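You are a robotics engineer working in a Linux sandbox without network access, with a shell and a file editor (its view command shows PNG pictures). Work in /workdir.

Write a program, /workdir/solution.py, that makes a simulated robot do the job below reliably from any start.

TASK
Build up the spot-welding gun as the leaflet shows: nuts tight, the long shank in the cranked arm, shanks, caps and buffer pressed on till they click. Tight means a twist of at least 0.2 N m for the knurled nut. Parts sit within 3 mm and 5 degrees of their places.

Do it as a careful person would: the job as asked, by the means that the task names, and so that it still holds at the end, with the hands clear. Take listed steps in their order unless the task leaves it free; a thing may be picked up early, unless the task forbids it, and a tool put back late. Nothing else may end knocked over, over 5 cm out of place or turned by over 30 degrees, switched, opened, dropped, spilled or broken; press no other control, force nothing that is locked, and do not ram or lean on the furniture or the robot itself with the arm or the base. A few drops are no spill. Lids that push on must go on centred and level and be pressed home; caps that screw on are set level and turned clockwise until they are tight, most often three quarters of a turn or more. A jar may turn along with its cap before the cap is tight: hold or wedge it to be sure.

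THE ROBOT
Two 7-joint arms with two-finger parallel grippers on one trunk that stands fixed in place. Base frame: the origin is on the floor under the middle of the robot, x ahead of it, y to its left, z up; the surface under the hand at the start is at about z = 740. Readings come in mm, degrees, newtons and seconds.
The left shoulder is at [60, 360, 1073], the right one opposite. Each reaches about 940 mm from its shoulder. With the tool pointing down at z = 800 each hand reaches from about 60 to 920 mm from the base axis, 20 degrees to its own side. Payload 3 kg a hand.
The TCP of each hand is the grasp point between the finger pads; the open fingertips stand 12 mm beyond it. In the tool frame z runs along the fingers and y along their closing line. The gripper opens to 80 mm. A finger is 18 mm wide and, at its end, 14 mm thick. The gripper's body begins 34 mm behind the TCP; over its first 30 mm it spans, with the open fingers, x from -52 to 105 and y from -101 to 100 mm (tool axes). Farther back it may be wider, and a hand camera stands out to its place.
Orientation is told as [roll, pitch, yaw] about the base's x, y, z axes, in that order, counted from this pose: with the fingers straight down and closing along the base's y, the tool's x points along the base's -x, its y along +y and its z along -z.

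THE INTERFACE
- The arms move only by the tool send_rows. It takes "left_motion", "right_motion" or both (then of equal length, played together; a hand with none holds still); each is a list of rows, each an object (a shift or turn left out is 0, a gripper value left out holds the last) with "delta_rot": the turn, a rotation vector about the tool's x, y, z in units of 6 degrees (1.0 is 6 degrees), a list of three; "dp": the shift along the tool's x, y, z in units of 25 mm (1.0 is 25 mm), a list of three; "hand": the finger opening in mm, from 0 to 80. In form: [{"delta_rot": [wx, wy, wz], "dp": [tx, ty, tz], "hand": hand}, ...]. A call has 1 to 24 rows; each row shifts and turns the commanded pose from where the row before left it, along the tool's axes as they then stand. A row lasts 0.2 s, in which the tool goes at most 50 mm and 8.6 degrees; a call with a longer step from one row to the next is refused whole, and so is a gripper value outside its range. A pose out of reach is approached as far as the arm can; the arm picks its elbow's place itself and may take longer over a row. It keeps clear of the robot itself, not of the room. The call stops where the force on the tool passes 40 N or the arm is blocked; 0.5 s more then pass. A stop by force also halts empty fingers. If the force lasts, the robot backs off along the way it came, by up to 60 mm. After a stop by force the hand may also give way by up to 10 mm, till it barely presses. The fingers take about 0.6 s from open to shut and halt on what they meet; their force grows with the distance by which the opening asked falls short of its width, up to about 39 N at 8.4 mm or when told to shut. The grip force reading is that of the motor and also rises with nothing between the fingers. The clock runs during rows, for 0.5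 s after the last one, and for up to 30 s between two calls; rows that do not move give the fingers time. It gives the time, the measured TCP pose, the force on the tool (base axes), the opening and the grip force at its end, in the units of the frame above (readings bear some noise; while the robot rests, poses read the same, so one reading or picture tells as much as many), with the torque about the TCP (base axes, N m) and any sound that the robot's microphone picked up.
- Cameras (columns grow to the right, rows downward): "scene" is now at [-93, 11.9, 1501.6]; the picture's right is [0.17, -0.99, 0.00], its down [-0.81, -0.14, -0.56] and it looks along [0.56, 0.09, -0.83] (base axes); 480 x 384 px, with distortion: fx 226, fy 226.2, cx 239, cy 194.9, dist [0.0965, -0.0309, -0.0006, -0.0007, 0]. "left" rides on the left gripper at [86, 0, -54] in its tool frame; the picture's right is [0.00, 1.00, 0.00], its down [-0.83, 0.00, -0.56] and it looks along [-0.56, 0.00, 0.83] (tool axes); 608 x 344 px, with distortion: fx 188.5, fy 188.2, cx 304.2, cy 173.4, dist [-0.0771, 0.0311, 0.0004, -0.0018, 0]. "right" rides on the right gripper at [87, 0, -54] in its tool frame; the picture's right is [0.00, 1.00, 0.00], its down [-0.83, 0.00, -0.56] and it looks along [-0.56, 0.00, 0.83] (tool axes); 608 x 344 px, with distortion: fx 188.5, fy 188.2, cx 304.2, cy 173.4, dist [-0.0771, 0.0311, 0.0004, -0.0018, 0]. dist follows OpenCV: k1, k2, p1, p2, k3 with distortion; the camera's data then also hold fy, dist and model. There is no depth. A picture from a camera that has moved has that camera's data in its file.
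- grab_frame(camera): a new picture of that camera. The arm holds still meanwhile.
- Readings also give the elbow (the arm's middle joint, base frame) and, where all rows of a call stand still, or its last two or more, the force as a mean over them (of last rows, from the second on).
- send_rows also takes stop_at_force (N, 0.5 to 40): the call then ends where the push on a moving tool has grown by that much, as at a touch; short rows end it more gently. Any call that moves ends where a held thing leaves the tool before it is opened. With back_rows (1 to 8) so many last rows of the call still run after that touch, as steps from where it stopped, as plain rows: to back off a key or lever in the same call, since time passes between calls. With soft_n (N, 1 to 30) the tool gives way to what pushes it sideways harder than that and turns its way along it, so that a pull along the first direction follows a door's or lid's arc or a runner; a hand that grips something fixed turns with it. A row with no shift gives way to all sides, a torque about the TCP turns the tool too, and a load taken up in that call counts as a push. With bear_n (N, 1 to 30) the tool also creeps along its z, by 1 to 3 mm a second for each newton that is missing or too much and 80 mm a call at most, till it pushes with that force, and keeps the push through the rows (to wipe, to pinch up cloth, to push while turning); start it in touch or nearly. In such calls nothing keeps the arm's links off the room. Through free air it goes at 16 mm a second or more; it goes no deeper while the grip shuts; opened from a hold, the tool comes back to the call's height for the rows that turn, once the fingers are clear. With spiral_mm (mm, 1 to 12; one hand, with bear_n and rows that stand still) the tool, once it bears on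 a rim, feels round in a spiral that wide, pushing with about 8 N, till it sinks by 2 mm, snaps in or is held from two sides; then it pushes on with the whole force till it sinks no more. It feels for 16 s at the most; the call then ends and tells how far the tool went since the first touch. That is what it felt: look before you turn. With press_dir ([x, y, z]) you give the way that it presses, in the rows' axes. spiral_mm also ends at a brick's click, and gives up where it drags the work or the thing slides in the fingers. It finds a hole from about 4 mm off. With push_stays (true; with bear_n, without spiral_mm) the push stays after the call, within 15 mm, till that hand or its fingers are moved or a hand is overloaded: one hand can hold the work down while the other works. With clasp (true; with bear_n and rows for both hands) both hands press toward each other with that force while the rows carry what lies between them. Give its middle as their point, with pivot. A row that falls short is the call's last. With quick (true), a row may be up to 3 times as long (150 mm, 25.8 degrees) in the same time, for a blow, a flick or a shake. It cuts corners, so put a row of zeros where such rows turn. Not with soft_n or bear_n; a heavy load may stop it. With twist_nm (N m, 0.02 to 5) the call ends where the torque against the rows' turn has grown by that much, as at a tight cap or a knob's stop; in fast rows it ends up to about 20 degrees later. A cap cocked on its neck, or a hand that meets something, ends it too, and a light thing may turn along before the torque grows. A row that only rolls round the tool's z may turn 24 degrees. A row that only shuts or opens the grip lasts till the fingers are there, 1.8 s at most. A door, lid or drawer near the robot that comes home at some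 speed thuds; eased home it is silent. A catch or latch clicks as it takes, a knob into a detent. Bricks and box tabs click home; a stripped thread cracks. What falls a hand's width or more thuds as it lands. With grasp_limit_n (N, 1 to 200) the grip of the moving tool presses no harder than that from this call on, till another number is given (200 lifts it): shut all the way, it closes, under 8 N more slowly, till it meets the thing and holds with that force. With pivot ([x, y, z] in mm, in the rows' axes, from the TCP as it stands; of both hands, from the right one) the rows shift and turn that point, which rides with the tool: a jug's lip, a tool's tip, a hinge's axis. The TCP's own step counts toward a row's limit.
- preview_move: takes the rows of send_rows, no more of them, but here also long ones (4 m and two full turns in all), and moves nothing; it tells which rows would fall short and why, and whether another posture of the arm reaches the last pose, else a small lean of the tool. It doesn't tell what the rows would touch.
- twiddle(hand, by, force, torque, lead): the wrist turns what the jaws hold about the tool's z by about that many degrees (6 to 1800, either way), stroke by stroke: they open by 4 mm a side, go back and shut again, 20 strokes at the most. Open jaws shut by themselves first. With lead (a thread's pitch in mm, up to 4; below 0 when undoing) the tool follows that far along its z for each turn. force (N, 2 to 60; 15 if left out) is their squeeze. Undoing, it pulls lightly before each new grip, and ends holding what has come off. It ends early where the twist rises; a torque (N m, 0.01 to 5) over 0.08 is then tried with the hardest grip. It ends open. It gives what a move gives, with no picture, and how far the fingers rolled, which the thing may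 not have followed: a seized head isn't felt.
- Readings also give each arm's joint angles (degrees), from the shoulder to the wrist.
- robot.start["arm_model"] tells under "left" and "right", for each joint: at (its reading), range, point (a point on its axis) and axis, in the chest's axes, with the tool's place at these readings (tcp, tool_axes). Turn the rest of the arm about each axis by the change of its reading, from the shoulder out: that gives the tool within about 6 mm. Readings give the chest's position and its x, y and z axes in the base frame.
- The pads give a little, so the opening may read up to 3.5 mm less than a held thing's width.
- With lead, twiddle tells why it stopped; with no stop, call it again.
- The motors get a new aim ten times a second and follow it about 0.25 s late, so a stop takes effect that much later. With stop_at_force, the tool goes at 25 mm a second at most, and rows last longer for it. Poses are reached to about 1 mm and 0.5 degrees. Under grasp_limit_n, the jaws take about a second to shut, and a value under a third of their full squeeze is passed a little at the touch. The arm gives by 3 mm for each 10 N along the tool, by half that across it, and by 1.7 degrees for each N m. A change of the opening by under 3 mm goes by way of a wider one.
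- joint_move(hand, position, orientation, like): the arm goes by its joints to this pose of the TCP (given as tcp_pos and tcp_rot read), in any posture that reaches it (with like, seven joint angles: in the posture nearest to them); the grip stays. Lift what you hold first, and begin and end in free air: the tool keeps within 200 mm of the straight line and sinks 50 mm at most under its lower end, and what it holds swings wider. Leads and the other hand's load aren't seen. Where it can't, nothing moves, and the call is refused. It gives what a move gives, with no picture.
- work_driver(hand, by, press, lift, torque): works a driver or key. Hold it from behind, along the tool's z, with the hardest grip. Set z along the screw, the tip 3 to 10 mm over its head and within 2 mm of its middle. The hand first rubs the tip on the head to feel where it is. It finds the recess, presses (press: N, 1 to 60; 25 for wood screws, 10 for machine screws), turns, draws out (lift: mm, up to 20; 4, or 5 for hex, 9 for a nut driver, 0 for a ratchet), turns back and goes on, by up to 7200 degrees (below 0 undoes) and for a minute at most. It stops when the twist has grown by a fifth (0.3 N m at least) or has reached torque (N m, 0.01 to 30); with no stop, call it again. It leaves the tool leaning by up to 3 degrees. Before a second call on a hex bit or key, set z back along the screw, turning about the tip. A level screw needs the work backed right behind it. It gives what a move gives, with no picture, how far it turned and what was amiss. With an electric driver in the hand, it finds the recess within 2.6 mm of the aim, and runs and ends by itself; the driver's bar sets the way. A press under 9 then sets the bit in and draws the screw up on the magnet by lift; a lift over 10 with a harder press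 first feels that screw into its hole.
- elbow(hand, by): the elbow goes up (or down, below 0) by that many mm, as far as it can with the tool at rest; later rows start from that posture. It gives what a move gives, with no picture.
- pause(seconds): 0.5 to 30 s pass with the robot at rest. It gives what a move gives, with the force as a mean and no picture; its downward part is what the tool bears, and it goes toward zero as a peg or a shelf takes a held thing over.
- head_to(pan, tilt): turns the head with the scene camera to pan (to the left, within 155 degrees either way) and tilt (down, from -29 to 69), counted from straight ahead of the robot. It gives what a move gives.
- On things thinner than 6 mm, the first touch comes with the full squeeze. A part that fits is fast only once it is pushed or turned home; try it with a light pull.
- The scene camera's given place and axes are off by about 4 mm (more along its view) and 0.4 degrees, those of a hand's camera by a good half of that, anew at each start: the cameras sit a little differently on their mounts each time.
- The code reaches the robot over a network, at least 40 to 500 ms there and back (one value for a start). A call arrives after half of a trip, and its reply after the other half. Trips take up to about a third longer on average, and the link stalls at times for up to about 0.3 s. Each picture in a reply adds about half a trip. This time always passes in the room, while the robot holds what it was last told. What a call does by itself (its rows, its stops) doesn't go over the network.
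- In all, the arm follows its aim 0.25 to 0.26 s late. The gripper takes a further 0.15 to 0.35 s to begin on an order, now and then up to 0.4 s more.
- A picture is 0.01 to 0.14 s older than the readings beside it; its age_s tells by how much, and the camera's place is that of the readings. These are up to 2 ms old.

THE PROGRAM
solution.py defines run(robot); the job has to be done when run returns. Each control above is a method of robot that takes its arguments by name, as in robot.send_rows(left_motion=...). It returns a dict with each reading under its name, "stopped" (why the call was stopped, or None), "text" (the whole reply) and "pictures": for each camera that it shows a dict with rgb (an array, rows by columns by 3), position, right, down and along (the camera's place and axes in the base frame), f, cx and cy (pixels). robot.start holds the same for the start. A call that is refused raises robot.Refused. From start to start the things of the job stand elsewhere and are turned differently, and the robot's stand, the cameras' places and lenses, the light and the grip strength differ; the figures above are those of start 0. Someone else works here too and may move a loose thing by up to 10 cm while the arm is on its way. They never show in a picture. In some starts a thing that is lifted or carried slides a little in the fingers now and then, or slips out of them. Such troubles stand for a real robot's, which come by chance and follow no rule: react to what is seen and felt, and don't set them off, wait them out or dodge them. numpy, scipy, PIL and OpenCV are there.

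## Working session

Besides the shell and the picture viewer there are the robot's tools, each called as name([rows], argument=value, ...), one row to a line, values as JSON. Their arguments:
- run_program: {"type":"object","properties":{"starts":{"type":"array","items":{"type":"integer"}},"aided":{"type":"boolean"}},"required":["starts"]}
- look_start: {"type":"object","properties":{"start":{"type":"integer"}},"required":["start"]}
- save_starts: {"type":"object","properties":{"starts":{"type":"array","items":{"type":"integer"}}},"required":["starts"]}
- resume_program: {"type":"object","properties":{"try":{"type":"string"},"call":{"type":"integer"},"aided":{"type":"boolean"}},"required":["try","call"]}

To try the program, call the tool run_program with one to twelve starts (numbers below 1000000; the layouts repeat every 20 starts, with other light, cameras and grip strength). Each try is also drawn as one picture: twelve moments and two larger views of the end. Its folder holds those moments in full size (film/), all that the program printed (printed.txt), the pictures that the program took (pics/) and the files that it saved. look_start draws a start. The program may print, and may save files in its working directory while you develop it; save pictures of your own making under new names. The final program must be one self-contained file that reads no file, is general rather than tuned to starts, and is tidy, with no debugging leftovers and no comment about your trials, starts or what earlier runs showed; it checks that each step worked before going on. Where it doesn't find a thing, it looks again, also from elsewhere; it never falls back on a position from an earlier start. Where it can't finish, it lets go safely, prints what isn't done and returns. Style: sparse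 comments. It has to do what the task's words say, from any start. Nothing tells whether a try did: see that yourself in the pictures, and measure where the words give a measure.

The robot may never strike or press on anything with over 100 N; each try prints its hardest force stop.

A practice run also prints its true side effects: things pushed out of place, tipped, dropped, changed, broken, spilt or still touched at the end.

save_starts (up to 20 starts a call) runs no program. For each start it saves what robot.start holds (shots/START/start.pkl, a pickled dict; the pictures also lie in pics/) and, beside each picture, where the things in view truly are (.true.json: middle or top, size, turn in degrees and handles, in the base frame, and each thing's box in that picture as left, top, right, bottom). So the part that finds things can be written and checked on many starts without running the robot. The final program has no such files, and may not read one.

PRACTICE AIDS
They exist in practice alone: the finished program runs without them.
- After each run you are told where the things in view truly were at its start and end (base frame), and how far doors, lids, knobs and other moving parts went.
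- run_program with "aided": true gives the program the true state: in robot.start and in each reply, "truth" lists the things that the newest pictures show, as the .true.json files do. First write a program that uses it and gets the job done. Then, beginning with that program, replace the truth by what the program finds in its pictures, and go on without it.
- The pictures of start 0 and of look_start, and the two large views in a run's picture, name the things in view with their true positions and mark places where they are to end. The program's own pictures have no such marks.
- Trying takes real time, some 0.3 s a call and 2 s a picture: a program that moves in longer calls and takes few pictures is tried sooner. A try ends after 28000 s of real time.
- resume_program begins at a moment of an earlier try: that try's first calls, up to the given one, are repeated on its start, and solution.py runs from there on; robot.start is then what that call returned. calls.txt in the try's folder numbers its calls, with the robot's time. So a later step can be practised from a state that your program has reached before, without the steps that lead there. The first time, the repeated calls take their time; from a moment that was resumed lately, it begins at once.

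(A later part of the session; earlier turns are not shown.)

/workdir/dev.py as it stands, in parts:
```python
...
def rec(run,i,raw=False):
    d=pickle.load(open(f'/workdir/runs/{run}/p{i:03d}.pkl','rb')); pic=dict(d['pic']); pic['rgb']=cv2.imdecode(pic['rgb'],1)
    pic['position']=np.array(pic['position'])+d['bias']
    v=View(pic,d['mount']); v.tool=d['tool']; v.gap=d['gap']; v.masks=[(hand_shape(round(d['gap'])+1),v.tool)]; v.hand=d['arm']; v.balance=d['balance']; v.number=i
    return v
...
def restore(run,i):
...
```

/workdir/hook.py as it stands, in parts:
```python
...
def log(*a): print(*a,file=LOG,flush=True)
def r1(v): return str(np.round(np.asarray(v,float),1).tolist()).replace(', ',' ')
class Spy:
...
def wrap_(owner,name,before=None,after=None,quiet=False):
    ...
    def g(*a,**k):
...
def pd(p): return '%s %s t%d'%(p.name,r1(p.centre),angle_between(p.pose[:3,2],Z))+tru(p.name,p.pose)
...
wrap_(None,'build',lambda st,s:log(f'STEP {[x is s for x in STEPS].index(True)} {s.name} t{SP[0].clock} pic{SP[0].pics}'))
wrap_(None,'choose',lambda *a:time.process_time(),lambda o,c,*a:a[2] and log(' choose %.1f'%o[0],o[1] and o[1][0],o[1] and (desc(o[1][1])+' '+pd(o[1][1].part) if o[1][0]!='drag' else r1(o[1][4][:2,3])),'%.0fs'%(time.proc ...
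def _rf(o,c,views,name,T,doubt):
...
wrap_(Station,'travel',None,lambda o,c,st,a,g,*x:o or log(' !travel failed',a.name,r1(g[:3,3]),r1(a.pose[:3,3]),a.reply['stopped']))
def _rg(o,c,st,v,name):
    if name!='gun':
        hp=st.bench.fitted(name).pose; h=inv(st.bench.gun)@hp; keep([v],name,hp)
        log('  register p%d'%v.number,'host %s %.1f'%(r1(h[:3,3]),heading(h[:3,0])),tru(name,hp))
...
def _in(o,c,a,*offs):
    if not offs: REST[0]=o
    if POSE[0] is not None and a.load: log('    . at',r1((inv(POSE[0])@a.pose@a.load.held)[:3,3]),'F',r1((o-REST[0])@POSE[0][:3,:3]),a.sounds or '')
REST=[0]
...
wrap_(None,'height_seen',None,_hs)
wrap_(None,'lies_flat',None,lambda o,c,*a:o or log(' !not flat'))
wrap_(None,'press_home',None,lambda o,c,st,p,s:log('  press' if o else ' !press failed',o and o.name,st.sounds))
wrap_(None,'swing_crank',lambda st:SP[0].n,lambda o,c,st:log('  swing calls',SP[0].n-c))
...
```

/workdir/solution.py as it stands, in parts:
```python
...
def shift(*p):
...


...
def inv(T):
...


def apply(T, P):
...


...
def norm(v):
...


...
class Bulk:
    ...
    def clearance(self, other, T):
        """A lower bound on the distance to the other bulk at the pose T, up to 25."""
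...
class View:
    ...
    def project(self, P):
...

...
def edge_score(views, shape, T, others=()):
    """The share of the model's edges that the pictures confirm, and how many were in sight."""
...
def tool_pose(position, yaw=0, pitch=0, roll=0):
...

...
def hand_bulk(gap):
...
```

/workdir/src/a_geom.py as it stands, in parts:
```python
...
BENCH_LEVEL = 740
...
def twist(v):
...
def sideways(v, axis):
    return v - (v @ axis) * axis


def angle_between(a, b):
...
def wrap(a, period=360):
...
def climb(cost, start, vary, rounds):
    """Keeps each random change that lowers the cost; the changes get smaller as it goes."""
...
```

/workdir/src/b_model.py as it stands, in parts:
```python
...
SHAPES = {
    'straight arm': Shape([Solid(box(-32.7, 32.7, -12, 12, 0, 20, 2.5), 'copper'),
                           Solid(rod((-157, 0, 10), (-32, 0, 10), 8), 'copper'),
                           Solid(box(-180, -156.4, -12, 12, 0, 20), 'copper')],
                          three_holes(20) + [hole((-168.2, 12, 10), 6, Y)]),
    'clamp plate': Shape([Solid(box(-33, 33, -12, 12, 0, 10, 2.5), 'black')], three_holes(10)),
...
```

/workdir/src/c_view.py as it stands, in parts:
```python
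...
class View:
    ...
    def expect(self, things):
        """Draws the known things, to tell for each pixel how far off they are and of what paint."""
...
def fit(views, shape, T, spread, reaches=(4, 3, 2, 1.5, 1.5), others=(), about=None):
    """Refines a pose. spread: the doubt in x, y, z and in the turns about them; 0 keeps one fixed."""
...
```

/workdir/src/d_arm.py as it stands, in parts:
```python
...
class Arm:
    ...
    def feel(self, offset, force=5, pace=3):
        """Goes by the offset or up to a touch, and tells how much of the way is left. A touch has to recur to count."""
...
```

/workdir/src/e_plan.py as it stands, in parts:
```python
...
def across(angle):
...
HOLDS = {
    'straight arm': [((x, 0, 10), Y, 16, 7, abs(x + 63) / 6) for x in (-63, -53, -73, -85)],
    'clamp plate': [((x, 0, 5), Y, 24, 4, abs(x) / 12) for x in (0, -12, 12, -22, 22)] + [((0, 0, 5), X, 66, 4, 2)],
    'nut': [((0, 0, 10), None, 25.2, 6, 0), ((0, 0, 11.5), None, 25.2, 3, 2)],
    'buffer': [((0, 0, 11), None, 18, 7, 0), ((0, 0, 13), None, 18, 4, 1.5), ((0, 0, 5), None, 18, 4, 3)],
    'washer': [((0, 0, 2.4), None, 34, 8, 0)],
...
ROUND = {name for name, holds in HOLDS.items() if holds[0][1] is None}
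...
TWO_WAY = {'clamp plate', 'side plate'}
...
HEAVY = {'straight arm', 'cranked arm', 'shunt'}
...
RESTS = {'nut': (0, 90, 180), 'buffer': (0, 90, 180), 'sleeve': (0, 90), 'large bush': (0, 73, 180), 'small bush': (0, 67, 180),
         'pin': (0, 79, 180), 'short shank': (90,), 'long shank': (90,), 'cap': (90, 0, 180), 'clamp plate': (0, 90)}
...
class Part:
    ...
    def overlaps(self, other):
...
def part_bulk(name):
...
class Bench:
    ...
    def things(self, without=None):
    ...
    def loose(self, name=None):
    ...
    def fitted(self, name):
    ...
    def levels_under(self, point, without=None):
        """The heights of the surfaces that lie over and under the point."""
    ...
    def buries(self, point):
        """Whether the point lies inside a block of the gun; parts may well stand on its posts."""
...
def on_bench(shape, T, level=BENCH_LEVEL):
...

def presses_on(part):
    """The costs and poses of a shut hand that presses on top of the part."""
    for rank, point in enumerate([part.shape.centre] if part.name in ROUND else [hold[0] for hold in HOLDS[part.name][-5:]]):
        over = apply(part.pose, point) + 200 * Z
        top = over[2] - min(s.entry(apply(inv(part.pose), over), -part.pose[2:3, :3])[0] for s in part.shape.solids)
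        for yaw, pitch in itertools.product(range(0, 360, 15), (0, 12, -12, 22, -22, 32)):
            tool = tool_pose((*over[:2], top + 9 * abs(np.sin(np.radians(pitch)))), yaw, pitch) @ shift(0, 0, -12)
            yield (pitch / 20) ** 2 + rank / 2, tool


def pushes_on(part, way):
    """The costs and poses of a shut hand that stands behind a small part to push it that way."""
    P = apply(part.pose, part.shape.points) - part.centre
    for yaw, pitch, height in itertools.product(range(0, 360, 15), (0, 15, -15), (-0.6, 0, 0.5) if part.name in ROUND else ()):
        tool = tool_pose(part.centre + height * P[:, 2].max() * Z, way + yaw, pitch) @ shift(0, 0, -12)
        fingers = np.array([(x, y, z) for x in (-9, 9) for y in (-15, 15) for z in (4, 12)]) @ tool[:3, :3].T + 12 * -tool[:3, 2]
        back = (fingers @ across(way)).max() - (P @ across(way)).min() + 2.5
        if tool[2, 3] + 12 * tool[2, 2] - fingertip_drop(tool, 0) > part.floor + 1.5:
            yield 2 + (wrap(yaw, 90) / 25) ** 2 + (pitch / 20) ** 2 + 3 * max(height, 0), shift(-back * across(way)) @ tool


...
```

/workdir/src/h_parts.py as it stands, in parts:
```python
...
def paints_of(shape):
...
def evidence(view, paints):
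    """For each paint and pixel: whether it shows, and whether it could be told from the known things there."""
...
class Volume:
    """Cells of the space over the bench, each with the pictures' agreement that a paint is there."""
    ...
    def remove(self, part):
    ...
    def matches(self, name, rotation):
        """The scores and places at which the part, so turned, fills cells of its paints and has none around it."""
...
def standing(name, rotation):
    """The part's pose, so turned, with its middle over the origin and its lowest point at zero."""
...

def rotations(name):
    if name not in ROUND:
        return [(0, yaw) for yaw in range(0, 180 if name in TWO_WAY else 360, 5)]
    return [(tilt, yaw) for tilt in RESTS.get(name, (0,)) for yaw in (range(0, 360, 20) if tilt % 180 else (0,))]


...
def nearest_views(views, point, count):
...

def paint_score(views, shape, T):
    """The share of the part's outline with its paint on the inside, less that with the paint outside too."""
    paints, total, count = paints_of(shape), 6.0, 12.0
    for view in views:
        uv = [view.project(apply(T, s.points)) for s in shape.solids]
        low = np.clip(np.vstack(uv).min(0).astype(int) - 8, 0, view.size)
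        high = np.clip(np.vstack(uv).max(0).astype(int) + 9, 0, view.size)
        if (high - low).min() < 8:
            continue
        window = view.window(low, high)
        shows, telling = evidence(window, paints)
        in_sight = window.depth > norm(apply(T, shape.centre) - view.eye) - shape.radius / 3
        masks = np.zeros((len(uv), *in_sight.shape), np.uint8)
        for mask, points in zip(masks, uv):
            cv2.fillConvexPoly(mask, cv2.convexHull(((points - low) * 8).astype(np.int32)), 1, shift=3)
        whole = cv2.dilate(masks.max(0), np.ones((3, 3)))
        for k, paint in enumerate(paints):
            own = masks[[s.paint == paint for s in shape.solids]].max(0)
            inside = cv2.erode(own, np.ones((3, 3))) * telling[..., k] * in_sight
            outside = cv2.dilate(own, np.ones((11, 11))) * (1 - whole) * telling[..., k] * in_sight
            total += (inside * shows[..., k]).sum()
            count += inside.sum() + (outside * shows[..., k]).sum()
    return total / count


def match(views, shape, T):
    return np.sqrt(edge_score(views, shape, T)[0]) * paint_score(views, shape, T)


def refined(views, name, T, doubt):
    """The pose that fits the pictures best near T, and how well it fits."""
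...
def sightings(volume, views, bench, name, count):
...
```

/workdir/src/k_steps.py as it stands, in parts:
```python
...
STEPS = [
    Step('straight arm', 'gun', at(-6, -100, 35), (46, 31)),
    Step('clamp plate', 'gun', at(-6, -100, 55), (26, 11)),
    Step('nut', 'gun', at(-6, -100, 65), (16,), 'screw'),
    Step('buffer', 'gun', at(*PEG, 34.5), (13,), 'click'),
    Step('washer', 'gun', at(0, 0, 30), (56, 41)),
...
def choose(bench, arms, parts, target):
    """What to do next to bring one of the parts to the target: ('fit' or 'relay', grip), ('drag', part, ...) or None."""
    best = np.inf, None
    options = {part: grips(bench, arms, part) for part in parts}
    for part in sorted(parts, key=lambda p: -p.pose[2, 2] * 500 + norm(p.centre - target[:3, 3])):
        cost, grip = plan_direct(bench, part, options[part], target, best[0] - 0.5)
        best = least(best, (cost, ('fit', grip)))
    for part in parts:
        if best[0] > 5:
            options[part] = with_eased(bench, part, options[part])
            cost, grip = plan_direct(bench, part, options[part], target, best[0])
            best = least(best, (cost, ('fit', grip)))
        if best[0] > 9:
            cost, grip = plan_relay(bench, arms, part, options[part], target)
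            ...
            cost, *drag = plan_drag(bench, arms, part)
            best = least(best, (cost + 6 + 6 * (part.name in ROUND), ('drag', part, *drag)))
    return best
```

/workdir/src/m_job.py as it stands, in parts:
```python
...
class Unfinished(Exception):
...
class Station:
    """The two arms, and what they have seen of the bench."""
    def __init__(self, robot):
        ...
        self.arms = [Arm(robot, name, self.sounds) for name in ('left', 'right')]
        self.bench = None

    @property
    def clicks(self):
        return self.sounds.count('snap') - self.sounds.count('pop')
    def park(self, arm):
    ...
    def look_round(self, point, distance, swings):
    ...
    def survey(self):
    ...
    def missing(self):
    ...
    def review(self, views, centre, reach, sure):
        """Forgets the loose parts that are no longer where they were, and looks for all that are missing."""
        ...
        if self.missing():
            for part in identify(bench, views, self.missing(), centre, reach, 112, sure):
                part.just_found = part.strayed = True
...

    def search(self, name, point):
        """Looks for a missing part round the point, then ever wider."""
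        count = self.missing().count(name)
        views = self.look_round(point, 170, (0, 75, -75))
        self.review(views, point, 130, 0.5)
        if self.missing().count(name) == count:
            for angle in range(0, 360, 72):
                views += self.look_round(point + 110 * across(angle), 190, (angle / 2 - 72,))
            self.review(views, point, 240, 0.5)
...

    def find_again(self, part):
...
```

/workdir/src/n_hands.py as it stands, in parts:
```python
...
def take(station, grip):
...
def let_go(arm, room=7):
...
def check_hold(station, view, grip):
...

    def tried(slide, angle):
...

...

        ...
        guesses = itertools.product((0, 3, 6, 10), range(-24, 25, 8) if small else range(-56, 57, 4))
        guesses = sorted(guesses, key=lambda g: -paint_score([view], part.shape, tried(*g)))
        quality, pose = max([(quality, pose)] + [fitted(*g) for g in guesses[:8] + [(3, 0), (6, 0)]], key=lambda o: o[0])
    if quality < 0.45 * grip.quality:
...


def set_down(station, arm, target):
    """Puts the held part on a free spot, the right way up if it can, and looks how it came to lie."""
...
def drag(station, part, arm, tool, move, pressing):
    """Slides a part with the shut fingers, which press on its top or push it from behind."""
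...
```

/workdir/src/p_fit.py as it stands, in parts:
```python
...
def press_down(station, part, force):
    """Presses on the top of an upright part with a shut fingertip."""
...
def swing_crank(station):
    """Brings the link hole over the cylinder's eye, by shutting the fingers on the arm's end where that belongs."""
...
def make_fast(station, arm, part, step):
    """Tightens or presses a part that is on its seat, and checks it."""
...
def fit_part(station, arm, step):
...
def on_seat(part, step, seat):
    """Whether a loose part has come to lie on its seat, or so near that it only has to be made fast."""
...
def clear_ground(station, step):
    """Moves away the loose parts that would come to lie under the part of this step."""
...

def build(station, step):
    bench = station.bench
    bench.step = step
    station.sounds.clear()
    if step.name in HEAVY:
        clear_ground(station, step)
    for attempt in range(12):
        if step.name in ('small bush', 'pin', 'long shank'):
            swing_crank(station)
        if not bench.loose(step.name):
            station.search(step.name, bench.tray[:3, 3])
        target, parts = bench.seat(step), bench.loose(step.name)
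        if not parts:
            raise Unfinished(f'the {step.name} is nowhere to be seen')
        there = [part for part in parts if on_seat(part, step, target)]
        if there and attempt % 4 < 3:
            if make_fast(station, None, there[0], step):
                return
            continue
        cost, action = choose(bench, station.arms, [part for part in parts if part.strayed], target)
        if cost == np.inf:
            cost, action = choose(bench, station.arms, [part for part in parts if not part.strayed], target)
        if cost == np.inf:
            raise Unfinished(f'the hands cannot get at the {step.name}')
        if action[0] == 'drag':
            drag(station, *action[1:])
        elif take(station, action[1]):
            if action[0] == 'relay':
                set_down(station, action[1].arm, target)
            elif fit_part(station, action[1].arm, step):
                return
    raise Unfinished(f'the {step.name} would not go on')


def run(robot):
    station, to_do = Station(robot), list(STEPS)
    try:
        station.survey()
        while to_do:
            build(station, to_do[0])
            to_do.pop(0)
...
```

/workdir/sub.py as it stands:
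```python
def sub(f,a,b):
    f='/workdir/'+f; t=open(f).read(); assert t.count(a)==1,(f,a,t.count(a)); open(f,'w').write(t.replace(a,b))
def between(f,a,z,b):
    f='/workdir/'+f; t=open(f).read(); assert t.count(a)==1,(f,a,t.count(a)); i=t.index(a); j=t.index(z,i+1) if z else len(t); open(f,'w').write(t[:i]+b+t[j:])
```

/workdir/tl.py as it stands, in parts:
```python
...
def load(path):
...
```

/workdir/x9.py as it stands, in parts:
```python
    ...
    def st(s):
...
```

```bash
cd /workdir && cat > /tmp/e2.py <<'EOF'
from sub import *
f='src/e_plan.py'
between(f,'def presses_on(','def pushes_on(','''def presses_on(part):
    """The costs and poses of a shut hand that presses on top of the part."""
    P = apply(part.pose, part.shape.points)
    top = P[P[:, 2] > P[:, 2].max() - 0.5].mean(0)
    points = [top] if part.name in ROUND else [apply(part.pose, hold[0]) for hold in HOLDS[part.name][-5:]]
    for (rank, point), yaw, pitch in itertools.product(enumerate(points), range(0, 360, 15), (0, 12, -12, 22, -22, 32)):
        tool = tool_pose((*point[:2], top[2] + 6), yaw, pitch) @ shift(0, 0, -12)
        for _ in range(3):
            tool = shift(0, 0, -hand_bulk(0).clearance(part_bulk(part.name), inv(tool) @ part.pose)) @ tool
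        yield (pitch / 20) ** 2 + rank / 2, tool


''')
sub('src/k_steps.py','cost + 6 + 6 * (part.name in ROUND)','cost + 6 + 11 * (part.name in ROUND)')

f='src/h_parts.py'
between(f,'def paint_score(','def match(','''def paint_scorer(views, shape, near, margin):
    """Rates poses near one: the share of the part's outline with its paint on the inside, less that with it outside too."""
    paints, windows = paints_of(shape), []
    for view in views:
        uv = view.project(apply(near, shape.points))
        low, high = (np.clip(corner, 0, view.size).astype(int) for corner in (uv.min(0) - margin, uv.max(0) + margin + 1))
        if (high - low).min() >= 8:
            window = view.window(low, high)
            shows, telling = evidence(window, paints)
            telling *= window.depth[..., None] > norm(apply(near, shape.centre) - view.eye) - shape.radius / 3
            windows.append((view, low, (shows * telling).transpose(2, 0, 1).copy(), telling.transpose(2, 0, 1).copy()))
    ends = np.cumsum([len(s.points) for s in shape.solids])[:-1]

    def score(T):
        total, count = 6.0, 12.0
        for view, low, shows, telling in windows:
            masks = np.zeros((len(shape.solids), *shows.shape[1:]), np.uint8)
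            corners = ((view.project(apply(T, shape.points)) - low) * 8).astype(np.int32)
            for mask, points in zip(masks, np.split(corners, ends)):
                cv2.fillConvexPoly(mask, cv2.convexHull(points), 1, shift=3)
            clear = 1 - cv2.dilate(masks.max(0), np.ones((3, 3)))
            for k, paint in enumerate(paints):
                own = masks[[s.paint == paint for s in shape.solids]].max(0)
                inside, outside = cv2.erode(own, np.ones((3, 3))) > 0, cv2.dilate(own, np.ones((11, 11))) * clear > 0
                total += shows[k][inside].sum()
                count += telling[k][inside].sum() + shows[k][outside].sum()
        return total / count
    return score


''')
sub(f,'np.sqrt(edge_score(views, shape, T)[0]) * paint_score(views, shape, T)','np.sqrt(edge_score(views, shape, T)[0]) * paint_scorer(views, shape, T, 8)(T)')
sub('src/n_hands.py','''        guesses = sorted(guesses, key=lambda g: -paint_score([view], part.shape, tried(*g)))
''','''        painted = paint_scorer([view], part.shape, part.pose, 25 if small else 200)
        guesses = sorted(guesses, key=lambda g: -painted(tried(*g)))
''')
EOF
PYTHONPATH=.:$PYTHONPATH python /tmp/e2.py && grep -n "paint_score" *.py src/*.py | grep -v solution.py | cut -c1-160; python drops.py 2>&1 | tail -60
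```

```text
ch.py:17:        v.expect(st.bench.things(g.part)); q0=match([v],g.part.shape,p0); e0=edge_score([v],g.part.shape,p0); s0=paint_score([v],g.part.shape,p0)
ch.py:19:        print(a,g.part.name,'take q',g.quality,'nominal %.2f edge %.2f/%d paint %.2f'%(q0,*e0,s0),ok,'new %.2f edge %.2f/%d paint %.2f'%(match([v],g.pa
src/h_parts.py:151:def paint_scorer(views, shape, near, margin):
src/h_parts.py:182:    return np.sqrt(edge_score(views, shape, T)[0]) * paint_scorer(views, shape, T, 8)(T)
src/n_hands.py:102:        painted = paint_scorer([view], part.shape, part.pose, 25 if small else 200)
012_start12 lifts 44
012_start13 lifts 30
   12 nut           +13s moved 307 tcp gun[ 46. -88. 118.] -> p102 gun[  -8. -101.   72.] tilt 0
   12 nut           +11s moved 175 tcp gun[ 55. -82. 123.] -> p153 gun[ 32. -28.  32.] tilt 90
012_start14 lifts 30
012_start15 lifts 14
   0 straight arm   +73s moved 121 tcp gun[ -72. -101.  106.] -> p24 gun[ -80. -100.   47.] tilt 2
012_start16 lifts 12
   0 straight arm   +4s moved 180 tcp gun[ -70. -103.  120.] -> p23 gun[-118. -214.    9.] tilt 0
   4 washer         +5s moved 273 tcp gun[  0.  -2. 122.] -> p45 gun[42. 27. 21.] tilt 180
012_start17 lifts 42
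012_start18 lifts 38
   12 nut           +5s moved 308 tcp gun[177. -39. 110.] -> p96 gun[  67. -132.    8.] tilt 7
012_start19 lifts 26
013_start10 lifts 12
013_start12 lifts 14
013_start14 lifts 12
013_start15 lifts 14
   0 straight arm   +151s moved 121 tcp gun[-73. -99.  84.] -> p42 gun[ -79. -101.   47.] tilt 2
   0 straight arm   +3s moved 50 tcp gun[-101. -100.  103.] -> p52 gun[ -79. -101.   45.] tilt 0
   0 straight arm   +2s moved 54 tcp gun[-100. -100.  105.] -> p62 gun[ -79. -101.   45.] tilt 0
   0 straight arm   +3s moved 53 tcp gun[ -99. -101.  103.] -> p83 gun[ -79. -102.   45.] tilt 0
   0 straight arm   +2s moved 61 tcp gun[-102. -101.  111.] -> 
013_start17 lifts 12
013_start19 lifts 8
013_start5 lifts 12
013_start9 lifts 10
015_start21 lifts 11
015_start22 lifts 14
   0 straight arm   +2s moved 87 tcp gun[ -18. -224.  100.] -> p23 gun[ -28. -212.   10.] tilt 0
015_start23 lifts 18
   6 cranked arm    +1s moved 53 tcp gun[-357. -217.   69.] -> p48 gun[-390. -197.   20.] tilt 0
   6 cranked arm    +4s moved 318 tcp gun[-143.   -4.  114.] -> p53 gun[-300. -125.   20.] tilt 0
015_start24 lifts 21
015_start25 lifts 27
   1 clamp plate    +2s moved 82 tcp gun[-238.   20.   98.] -> p33 gun[-242.   21.    5.] tilt 180
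   19 cap           +2s moved 42 tcp gun[-177.   -1.   94.] -> 
015_start27 lifts 20
   8 small bush     +2s moved 112 tcp gun[248. 101. 136.] -> p67 gun[198.   3.   7.] tilt 180
015_start29 lifts 6
   4 washer         +5s moved 246 tcp gun[  1.  -0. 123.] -> p45 gun[115. -13.  22.] tilt 0
015_start30 lifts 23
015_start33 lifts 22
015_start38 lifts 18
015_start39 lifts 23
016_start23 lifts 13
016_start24 lifts 12
   4 washer         +6s moved 287 tcp gun[ -1.  -1. 124.] -> p33 gun[123.  18.  22.] tilt 180
016_start30 lifts 12
016_start33 lifts 12
```

```bash
cd /workdir && sed -n 145,260p src/h_parts.py && grep -n "def presses_on" -A14 src/e_plan.py && cat ch.py
```

```text
def nearest_views(views, point, count):
    seeing = [v for v in views if v.sees((point + 10 * unit(v.eye - point))[None], border=8)[0]]
    return sorted(seeing, key=lambda v: norm(v.eye - point))[:count]


def paint_scorer(views, shape, near, margin):
    """Rates poses near one: the share of the part's outline with its paint on the inside, less that with it outside too."""
    paints, windows = paints_of(shape), []
    for view in views:
        uv = view.project(apply(near, shape.points))
        low, high = (np.clip(corner, 0, view.size).astype(int) for corner in (uv.min(0) - margin, uv.max(0) + margin + 1))
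        if (high - low).min() >= 8:
            window = view.window(low, high)
            shows, telling = evidence(window, paints)
            telling *= window.depth[..., None] > norm(apply(near, shape.centre) - view.eye) - shape.radius / 3
            windows.append((view, low, (shows * telling).transpose(2, 0, 1).copy(), telling.transpose(2, 0, 1).copy()))
    ends = np.cumsum([len(s.points) for s in shape.solids])[:-1]

    def score(T):
        total, count = 6.0, 12.0
        for view, low, shows, telling in windows:
            masks = np.zeros((len(shape.solids), *shows.shape[1:]), np.uint8)
            corners = ((view.project(apply(T, shape.points)) - low) * 8).astype(np.int32)
            for mask, points in zip(masks, np.split(corners, ends)):
                cv2.fillConvexPoly(mask, cv2.convexHull(points), 1, shift=3)
            clear = 1 - cv2.dilate(masks.max(0), np.ones((3, 3)))
            for k, paint in enumerate(paints):
                own = masks[[s.paint == paint for s in shape.solids]].max(0)
                inside, outside = cv2.erode(own, np.ones((3, 3))) > 0, cv2.dilate(own, np.ones((11, 11))) * clear > 0
                total += shows[k][inside].sum()
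                count += telling[k][inside].sum() + shows[k][outside].sum()
        return total / count
    return score


def match(views, shape, T):
    return np.sqrt(edge_score(views, shape, T)[0]) * paint_scorer(views, shape, T, 8)(T)


def refined(views, name, T, doubt):
    """The pose that fits the pictures best near T, and how well it fits."""
    shape = SHAPES[name]
    upright = name in ROUND and abs(T[2, 2]) > 0.95
    spread = (doubt, doubt, 0.3, 0, 0, 0 if upright else doubt * 90 / shape.radius)
    T = fit(views, shape, T, spread, (5, 3, 2, 1.5) if doubt > 2 else (2.5, 1.5, 1.5))
    return T, match(views, shape, T)


def height_seen(views, shape, seat, top):
    """How well the pictures show the part on the axis of its seat, at most so far up, and its pose there."""
    options = []
    for height in np.arange(0, top + 4, 4):
        pose = fit(views, shape, seat @ shift(0, 0, height), (0.3, 0.3, 2, 0, 0, 0), (3, 2, 1.5), about=seat)
        options.append((match(views, shape, pose) + 0.05 * (height == 0), pose))
    return max(options, key=lambda o: o[0])


def sightings(volume, views, bench, name, count):
    found, things, step = [], bench.things(), bench.step
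    if step and step.name == name:
        near = nearest_views(views, apply(bench.seat(step), SHAPES[name].centre), 4)
        quality, pose = height_seen(near, SHAPES[name], bench.seat(step), step.gates[0])
        found.append((quality + 0.05, Part(name, pose)))
    for T in [T for guess in candidates(volume, name, count) for T in rested(SHAPES[name], guess, things)]:
        near = nearest_views(views, apply(T, SHAPES[name].centre), 4)
        if near and not bench.buries(apply(T, SHAPES[name].centre)):
            part = Part(name, T)
            part.pose, quality = refined(near, name, T, 3)
            found.append((quality + 0.05 * (T[2, 2] > 0.99), part))
    return found


def identify(bench, views, names, centre, reach, height=48, sure=0):
    """Looks for the named parts among what the bench's known things do not explain; the surest go first."""
    for view in views:
        view.expect(bench.things())
    paints = sorted({paint for name in names for paint in paints_of(SHAPES[name])})
    volume = Volume(views, paints, bench.outline, centre, reach, height)
    names, parts = list(names), []
    for needed, large in ((0.5, True), (0.7, False), (0.6, False), (0.52, False), (0.42, True), (0.45, False)):
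        found = [f for name in set(names) if (name not in ROUND) == large and needed >= sure
                 for f in sightings(volume, views, bench, name, 1 if large else names.count(name) + 2)]
        for quality, part in sorted(found, key=lambda f: -f[0]):
            if quality > needed and part.name in names and not any(part.overlaps(other) for other in parts):
                part.pose = refined(nearest_views(views, part.centre, 7), part.name, part.pose, 3)[0]
                parts.append(part)
                names.remove(part.name)
                volume.remove(part)
    return parts
420:def presses_on(part):
421-    """The costs and poses of a shut hand that presses on top of the part."""
422-    P = apply(part.pose, part.shape.points)
423-    top = P[P[:, 2] > P[:, 2].max() - 0.5].mean(0)
424-    points = [top] if part.name in ROUND else [apply(part.pose, hold[0]) for hold in HOLDS[part.name][-5:]]
425-    for (rank, point), yaw, pitch in itertools.product(enumerate(points), range(0, 360, 15), (0, 12, -12, 22, -22, 32)):
426-        tool = tool_pose((*point[:2], top[2] + 6), yaw, pitch) @ shift(0, 0, -12)
427-        for _ in range(3):
428-            tool = shift(0, 0, -hand_bulk(0).clearance(part_bulk(part.name), inv(tool) @ part.pose)) @ tool
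429-        yield (pitch / 20) ** 2 + rank / 2, tool
430-
431-
432-def pushes_on(part, way):
433-    """The costs and poses of a shut hand that stands behind a small part to push it that way."""
434-    P = apply(part.pose, part.shape.points) - part.centre
"replays check_hold on saved views: python ch.py RUN:PIC ..."
from dev import *
class S: pass
def case(run,i):
    v=rec(run,i); b=restore(run,i); (name,held),=[x for x in b.load.values()]
    part=min(b.loose(name),key=lambda p:norm(p.centre-v.tool[:3,3])) if len(b.loose(name))==1 else None
    L=open(f'/workdir/runs/{run}/log.txt').read().split('\n'); k=next(j for j,l in enumerate(L) if f'] pic {i} ' in l)
    t=next(l for l in L[k::-1] if l.startswith('  take')); c=next(l for l in L[k::-1] if l.startswith(' choose'))
    if part is None:
        xyz=np.array(re.search(r'\[([^]]*)\]',c)[1].split(),float); part=min(b.loose(name),key=lambda p:norm(p.centre-xyz))
    g=S(); g.part,g.held,g.quality=part,held,float(re.search(r' q([\d.]+)',t)[1]); g.hold=min(HOLDS[name],key=lambda h:norm(apply(held,h[0])-(0,0,6))); st=S(); st.bench=b
    return st,v,g
if __name__=='__main__':
    ims=[];lab=[]
    for a in sys.argv[1:]:
        run,i=a.split(':'); st,v,g=case(run,int(i)); h=g.held; p0=v.tool@h
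        v.expect(st.bench.things(g.part)); q0=match([v],g.part.shape,p0); e0=edge_score([v],g.part.shape,p0); s0=paint_score([v],g.part.shape,p0)
        ok=check_hold(st,v,g); p1=v.tool@g.held
        print(a,g.part.name,'take q',g.quality,'nominal %.2f edge %.2f/%d paint %.2f'%(q0,*e0,s0),ok,'new %.2f edge %.2f/%d paint %.2f'%(match([v],g.part.shape,p1),*edge_score([v],g.part.shape,p1),paint_score([v],g.part.shape,p1)),rotvec(g.held@inv(h)))
        ims.append(overlay(v,[(g.part.shape,p0),(g.part.shape,p1)],4,np.array((244,140,364,260)))); lab.append(a)
    sheet(ims,3,'v/a.png',lab)
```

```bash
cd /workdir && cat > /tmp/e3.py <<'EOF'
from sub import *
f='src/h_parts.py'
between(f,'def rotations(','def nearest_views(','''def rotations(name, tilts):
    yaws = range(0, 360, 20) if name in ROUND else range(0, 180 if name in TWO_WAY else 360, 5)
    return [(tilt, yaw) for tilt in tilts for yaw in ((0,) if name in ROUND and tilt % 180 == 0 else yaws)]


def candidates(volume, name, tilts, count):
    """The likeliest poses of a part: for each of a few places, the best of each way to lie there."""
    found = []
    for rotation in rotations(name, tilts):
        score, places = volume.matches(name, rotation)
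        for _ in range(count):
            if len(score) and score.max() > 0.15:
                k = score.argmax()
                found.append((score[k], rotation, places[k]))
                score[norm((places - places[k])[:, :2]) < 18] = 0
    found.sort(key=lambda f: -f[0])
    for _ in range(count):
        here = [f for f in found if norm((f[2] - found[0][2])[:2]) < 18]
        found = found and [f for f in found if norm((f[2] - found[0][2])[:2]) >= 18]
        taken = []
        for score, (tilt, yaw), place in here:
            alike = [y for t, y in taken if t == tilt]
            if score > here[0][0] - 0.3 and len(alike) < 2 and all(abs(wrap(y - yaw)) > 70 for y in alike):
                taken.append((tilt, yaw))
                yield shift(place) @ standing(name, (tilt, yaw))


def rested(bench, part):
    """The part's pose brought onto each surface under it that is near enough to bear it."""
    levels = [level for level in bench.levels_under(part.centre) if abs(level - part.floor) < 10]
    return [on_bench(part.shape, part.pose, level) for level in levels] or [part.pose]


''')
sub(f,'''def height_seen(''','''def leaning(views, name, T):
    """The same for a part that may lean in any way."""
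    shape = SHAPES[name]
    painted, P = paint_scorer(views, shape, T, 28), shape.points - shape.centre
    swings = np.array([min(260 / norm(sideways(P, axis)).max(), 18) for axis in (X, Y, Z)]) * (1, 1, name not in ROUND)

    def varied(T, v):
        return T @ shift(shape.centre) @ twist(v * (2, 2, 2, *swings)) @ shift(-shape.centre)

    T = climb(lambda T: -painted(T), T, varied, 160)[1]
    T = fit(views, shape, T, (2, 2, 2, *swings / 2), (4, 3, 2, 1.5), about=T @ shift(shape.centre))
    return T, match(views, shape, T)


def height_seen(''')
between(f,'def sightings(',None,'''def sightings(volume, views, bench, name, count, fallen):
    """The poses in which the pictures may show such a part, each with its quality."""
    found, shape, step, tilts = [], SHAPES[name], bench.step, RESTS.get(name, (0,))

    def near(T):
        return nearest_views(views, apply(T, shape.centre), 4)

    if step and step.name == name:
        quality, pose = height_seen(near(bench.seat(step)), shape, bench.seat(step), step.gates[0])
        found.append((quality + 0.05, Part(name, pose)))
    for T in [T for guess in candidates(volume, name, tilts, count) for T in rested(bench, Part(name, guess))]:
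        if near(T) and not bench.buries(apply(T, shape.centre)):
            pose, quality = refined(near(T), name, T, 3)
            found.append((quality + 0.05 * (T[2, 2] > 0.99), Part(name, pose)))
    if fallen and all(quality < 0.75 for quality, _ in found):
        tilts = {*tilts, *((45, 90, 135) if name in ROUND else (-30, 30))}
        for T in itertools.islice(candidates(volume, name, tilts, 2), 14):
            if len(near(T)) > 1:
                pose, quality = leaning(near(T), name, T)
                part = Part(name, pose)
                if part.floor > BENCH_LEVEL - 2.5 and not bench.buries(part.centre):
                    found.append((quality - 0.06, part))
    return found


def identify(bench, views, names, centre, reach, fallen=False, sure=0):
    """Looks for the named parts among what the bench's known things do not explain; the surest go first."""
    for view in views:
        view.expect(bench.things())
    paints = sorted({paint for name in names for paint in paints_of(SHAPES[name])})
    volume = Volume(views, paints, bench.outline, centre, reach, 112 if fallen else 48)
    names, parts = list(names), []
    seen = functools.cache(lambda name, _: sightings(volume, views, bench, name, names.count(name) + 2 if name in ROUND else 1, fallen))
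    for needed, large in ((0.5, True), (0.7, False), (0.6, False), (0.52, False), (0.42, True), (0.45, False)):
        found = [f for name in set(names) if (name not in ROUND) == large and needed >= sure for f in seen(name, len(parts))]
        for quality, part in sorted(found, key=lambda f: -f[0]):
            if quality > needed and part.name in names and not any(part.overlaps(other) for other in parts):
                part.pose = refined(nearest_views(views, part.centre, 7), part.name, part.pose, 3)[0]
                parts.append(part)
                names.remove(part.name)
                volume.remove(part)
    return parts
''')
sub('src/a_geom.py','    return v - (v @ axis) * axis\n','    return v - np.multiply.outer(v @ axis, axis)\n')
f='src/m_job.py'
sub(f,'centre, reach, 112, sure)','centre, reach, True, sure)')
sub(f,'''        self.bench = None

    @property''','''        self.bench = None
        self.sides = itertools.cycle((0, 30, -30))

    @property''')
sub(f,'''        count = self.missing().count(name)
        views = self.look_round(point, 170, (0, 75, -75))
''','''        count, side = self.missing().count(name), next(self.sides)
        views = self.look_round(point, 170, (side, side + 75, side - 75))
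''')
sub(f,'''            for angle in range(0, 360, 72):
                views += self.look_round(point + 110 * across(angle), 190, (angle / 2 - 72,))''','''            for angle in range(0, 360, 72):
                views += self.look_round(point + 110 * across(angle + side), 190, (angle / 2 - 72,))''')
f='src/p_fit.py'
between(f,'def build(',None,'''def build(station, step):
    bench, stuck = station.bench, 0
    bench.step = step
    station.sounds.clear()
    if step.name in HEAVY:
        clear_ground(station, step)
    for attempt in range(16):
        if step.name in ('small bush', 'pin', 'long shank'):
            swing_crank(station)
        if not bench.loose(step.name):
            station.search(step.name, bench.tray[:3, 3])
        target, parts = bench.seat(step), bench.loose(step.name)
        if not parts:
            raise Unfinished(f'the {step.name} is nowhere to be seen')
        there = [part for part in parts if on_seat(part, step, target)]
        if there and attempt % 4 < 3:
            if make_fast(station, None, there[0], step):
                return
            continue
        cost, action = choose(bench, station.arms, [part for part in parts if part.strayed], target)
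        if cost == np.inf:
            cost, action = choose(bench, station.arms, [part for part in parts if not part.strayed], target)
        if cost == np.inf:
            stuck += 1
            if stuck > 2:
                raise Unfinished(f'the hands cannot get at the {step.name}')
            station.find_again(parts[0])
        elif action[0] == 'drag':
            drag(station, *action[1:])
        elif take(station, action[1]):
            if action[0] == 'relay':
                set_down(station, action[1].arm, target)
            elif fit_part(station, action[1].arm, step):
                return
    raise Unfinished(f'the {step.name} would not go on')


def check_pin(station):
    """Work on the cranked arm can lift the link pin; if so, it is pressed down again."""
    pin = station.bench.fitted('pin')
    for _ in range(2):
        views = [view.expect(station.bench.things(pin)) for view in station.look_round(pin.centre, 130, (0, 60))]
        seat = station.bench.seat(pin.step)
        pin.pose = height_seen(views, pin.shape, seat, 12)[1]
        if (pin.pose - seat)[2, 3] > 1.5:
            press_down(station, pin, 8)
        else:
            break


def run(robot):
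    station, to_do = Station(robot), list(STEPS)
    try:
        station.survey()
        while to_do:
            build(station, to_do[0])
            to_do.pop(0)
        check_pin(station)
    except (Unfinished, robot.Refused) as trouble:
        print(f'Stopped: {trouble}. Not fitted: {", ".join(step.name for step in to_do)}.')
    for arm in station.arms:
        if arm.load:
            arm.feel((BENCH_LEVEL - arm.pose[2, 3]) * Z, 3)
            let_go(arm)
        station.park(arm)
''')
f='hook.py'
sub(f,"r1(o[1][4][:2,3]))","'%s %s %s '%(o[1][2].name,r1(o[1][4][:2]),o[1][5])+pd(o[1][1]))")
sub(f,"def _rg(o,c,st,v,name):","def _rg(o,c,st,v,name,*a):")
sub(f,"""    if not offs: REST[0]=o
""","")
sub(f,"r1((o-REST[0])@POSE[0][:3,:3])","r1(o@POSE[0][:3,:3])")
sub(f,"wrap_(None,'lies_flat',None,lambda o,c,*a:o or log(' !not flat'))","wrap_(None,'lies_true',lambda *a:SP[0].n,lambda o,c,*a:log(' !not true') if not o else SP[0].n-c>1 and log('  trued'))")
sub(f,"wrap_(None,'press_home',None,lambda o,c,st,p,s:log('  press' if o else ' !press failed',o and o.name,st.sounds))","""wrap_(None,'press_down',None,lambda o,c,st,p,f:log(' !press',p.name,st.sounds))
GAPS=[]
wrap_(Arm,'squeeze',None,lambda o,c,a,f,*x:GAPS.append('%d:%.1f%s'%(f,a.gap,a.reply.get('heard') and '*' or '')))
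wrap_(None,'pinch',lambda *a:GAPS.clear(),lambda o,c,st,p,s:log('  pinch' if o else ' !pinch failed',' '.join(GAPS),st.sounds))
wrap_(None,'reseat',lambda *a:GAPS.clear(),lambda o,c,st,p:log(' !reseat',p.name,' '.join(GAPS),st.sounds))
wrap_(None,'slide',None,lambda o,c,a,m,p:log('  slid',r1(o),'of',r1(m)))
wrap_(None,'check_pin',lambda st:log('STEP 20 check'))
wrap_(Arm,'raise_elbow',lambda a:log('  elbow sag %.0f'%a.elbow_sag))""")
sub('ch.py',"s0=paint_score([v],g.part.shape,p0)","s0=0")
sub('ch.py',"paint_score([v],g.part.shape,p1)","0")
EOF
PYTHONPATH=.:$PYTHONPATH python /tmp/e3.py && grep -n "sideways(" src/*.py; sh build.sh; cat replay.py | head -30
```

```text
src/a_geom.py:60:def sideways(v, axis):
src/h_parts.py:190:    swings = np.array([min(260 / norm(sideways(P, axis)).max(), 18) for axis in (X, Y, Z)]) * (1, 1, name not in ROUND)
2586 solution.py
"replays the survey of a recorded try through the present code"
from tr import *
import glob,dev
class Rep:
    Refused=Exception
    def __init__(s,run):
        s.run=run; s.k=int(run.split('start')[1]); s.start=pickle.load(open(f'shots/{s.k%20}/start.pkl','rb')); s.i=0
    def send_rows(s,**k): return {**s.start,'stopped':None}
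    def elbow(s,**k): return s.send_rows()
    def grab_frame(s,camera): return {'pictures':{'scene':pickle.load(open(glob.glob(f'runs/{s.run}/scene*.pkl')[0],'rb'))}}
def tour(self,arm,looks):
    r=self.robot; out=[]
    for i in range(1,min(npics(r.run),r.n)+1):
        d=pickle.load(open(f'runs/{r.run}/p{i:03d}.pkl','rb'))
        if d['arm']==arm.name: v=rec(r.run,i); v.arm=arm; out.append(v)
    return out
Job.tour=tour
for run in sys.argv[1:]:
    r=Rep(run); r.n=20; j=Job(r); j.survey(); b=j.bench
    pickle.dump(dict(gun=b.gun,tray=b.tray,leaflet=b.leaflet,outline=b.outline.points,parts=[(p.name,p.pose,getattr(p,'quality',0),p.fitted) for p in b.parts],arms={a.name:(a.mount,a.bias,a.balance) for a in j.arms}),open(f'runs/{run}/survey.pkl','wb'))
```

```bash
cd /workdir && cat > rv.py <<'EOF'
"replays reviews: python rv.py RUNGLOB[:PIC] [fake=name,...]"
from dev import *
import glob
def truths(run,ids):
    out={}
    for i in ids:
        for t in pickle.load(open(f'runs/{run}/p{i:03d}.pkl','rb')).get('truth') or []:
            if 'centre' in t: out[t['name'],tuple(np.round(np.array(t['centre'])/3))]=t
    return list(out.values())
def versus(p,ts):
    ts=[t for t in ts if all(x in t['name'].split() for x in p.name.split())]
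    if not ts: return ''
    t=min(ts,key=lambda t:norm(t['centre']-p.centre)); return '<T%s t%d>'%(np.round(t['centre']-p.centre,1).tolist(),t.get('tilt',0))
def cases(pat):
    for f in sorted(glob.glob(f'runs/{pat}*/log.txt')):
        run=f.split('/')[1]
        for l in open(f):
            if l.startswith('STEP'): k=int(l.split()[1])
            if l.startswith(' !search'): pt=np.array(re.search(r'\[([^]]*)\]',l)[1].split(),float); n=0
            m=re.match(r' !review (\d+) last p(\d+)',l)
            if m: n+=1; yield run,min(k,19),pt,n,int(m[1]),int(m[2]),l
def replay(run,k,pt,n,count,last,extra=()):
    ids=range(last-count+1,last+1); views=[rec(run,i) for i in ids]; b=restore(run,last); b.step=STEPS[k]
    st=Station.__new__(Station); st.bench=b; before=list(b.parts); m0=st.missing
    if extra: st.missing=lambda:m0()+list(extra)
    st.review(views,pt if n<3 else b.gun[:3,3],(130,240,800,800)[min(n,4)-1],0.5 if n<3 else 0)
    return st,views,[p for p in b.parts if p not in before],truths(run,ids)
if __name__=='__main__':
    Q={}; _s=sightings
    def sightings(v,vs,b,name,c,f):
        o=_s(v,vs,b,name,c,f)
        for q,p in o: Q[id(p)]=q
        KEEP.append(o); return o
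    KEEP=[]
    extra=[a[5:].replace('_',' ').split(',') for a in sys.argv if a.startswith('fake=')]; extra=extra[0] if extra else ()
    for a in sys.argv[1:]:
        if '=' in a: continue
        pat,*pic=a.split(':')
        for run,k,pt,n,count,last,l in cases(pat):
            if pic and int(pic[0])!=last or not pic and n>2: continue
            t=time.time(); KEEP.clear(); st,views,found,ts=replay(run,k,pt,n,count,last,extra)
            print(run,k,'p%d'%last,n,'%.0fs'%(time.time()-t),' | '.join('%s g%s t%d q%.2f %s'%(p.name,apply(inv(st.bench.gun),p.centre).round().astype(int).tolist(),angle_between(p.pose[:3,2],Z),Q[id(p)],versus(p,ts)) for p in found),'missing',[m for m in Station.missing(st)],flush=True)
EOF
export OMP_NUM_THREADS=1; (python rv.py 012 > o0 2>&1 & python rv.py 015 016 > o1 2>&1; wait); cat o0 o1 | cut -c1-200
```

```text
Traceback (most recent call last):
  File "/workdir/rv.py", line 42, in <module>
    print(run,k,'p%d'%last,n,'%.0fs'%(time.time()-t),' | '.join('%s g%s t%d q%.2f %s'%(p.name,apply(inv(st.bench.gun),p.centre).round().astype(int).tolist(),angle_between(p.pose[:3,2],Z),Q[id(p)],vers
                                                     ~~~~~~~~~~^^^^^^^^^^^^^^^^^^^^^^^^^^^^^^^^^^^^^^^^^^^^^^^^^^^^^^^^^^^^^^^^^^^^^^^^^^^^^^^^^^^^^^^^^^^^^^^^^^^^^^^^^^^^^^^^^^^^^^^^^^^^^^^^^^^^^^^^^
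  File "/workdir/rv.py", line 42, in <genexpr>
    print(run,k,'p%d'%last,n,'%.0fs'%(time.time()-t),' | '.join('%s g%s t%d q%.2f %s'%(p.name,apply(inv(st.bench.gun),p.centre).round().astype(int).tolist(),angle_between(p.pose[:3,2],Z),Q[id(p)],vers
                                                                                                                                                                                           ~^^^^^^^
KeyError: 140267162822736
Traceback (most recent call last):
  File "/workdir/rv.py", line 42, in <module>
    print(run,k,'p%d'%last,n,'%.0fs'%(time.time()-t),' | '.join('%s g%s t%d q%.2f %s'%(p.name,apply(inv(st.bench.gun),p.centre).round().astype(int).tolist(),angle_between(p.pose[:3,2],Z),Q[id(p)],vers
                                                     ~~~~~~~~~~^^^^^^^^^^^^^^^^^^^^^^^^^^^^^^^^^^^^^^^^^^^^^^^^^^^^^^^^^^^^^^^^^^^^^^^^^^^^^^^^^^^^^^^^^^^^^^^^^^^^^^^^^^^^^^^^^^^^^^^^^^^^^^^^^^^^^^^^^
  File "/workdir/rv.py", line 42, in <genexpr>
    print(run,k,'p%d'%last,n,'%.0fs'%(time.time()-t),' | '.join('%s g%s t%d q%.2f %s'%(p.name,apply(inv(st.bench.gun),p.centre).round().astype(int).tolist(),angle_between(p.pose[:3,2],Z),Q[id(p)],vers
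                                                                                                                                                                                           ~^^^^^^^
KeyError: 140406065587152
```

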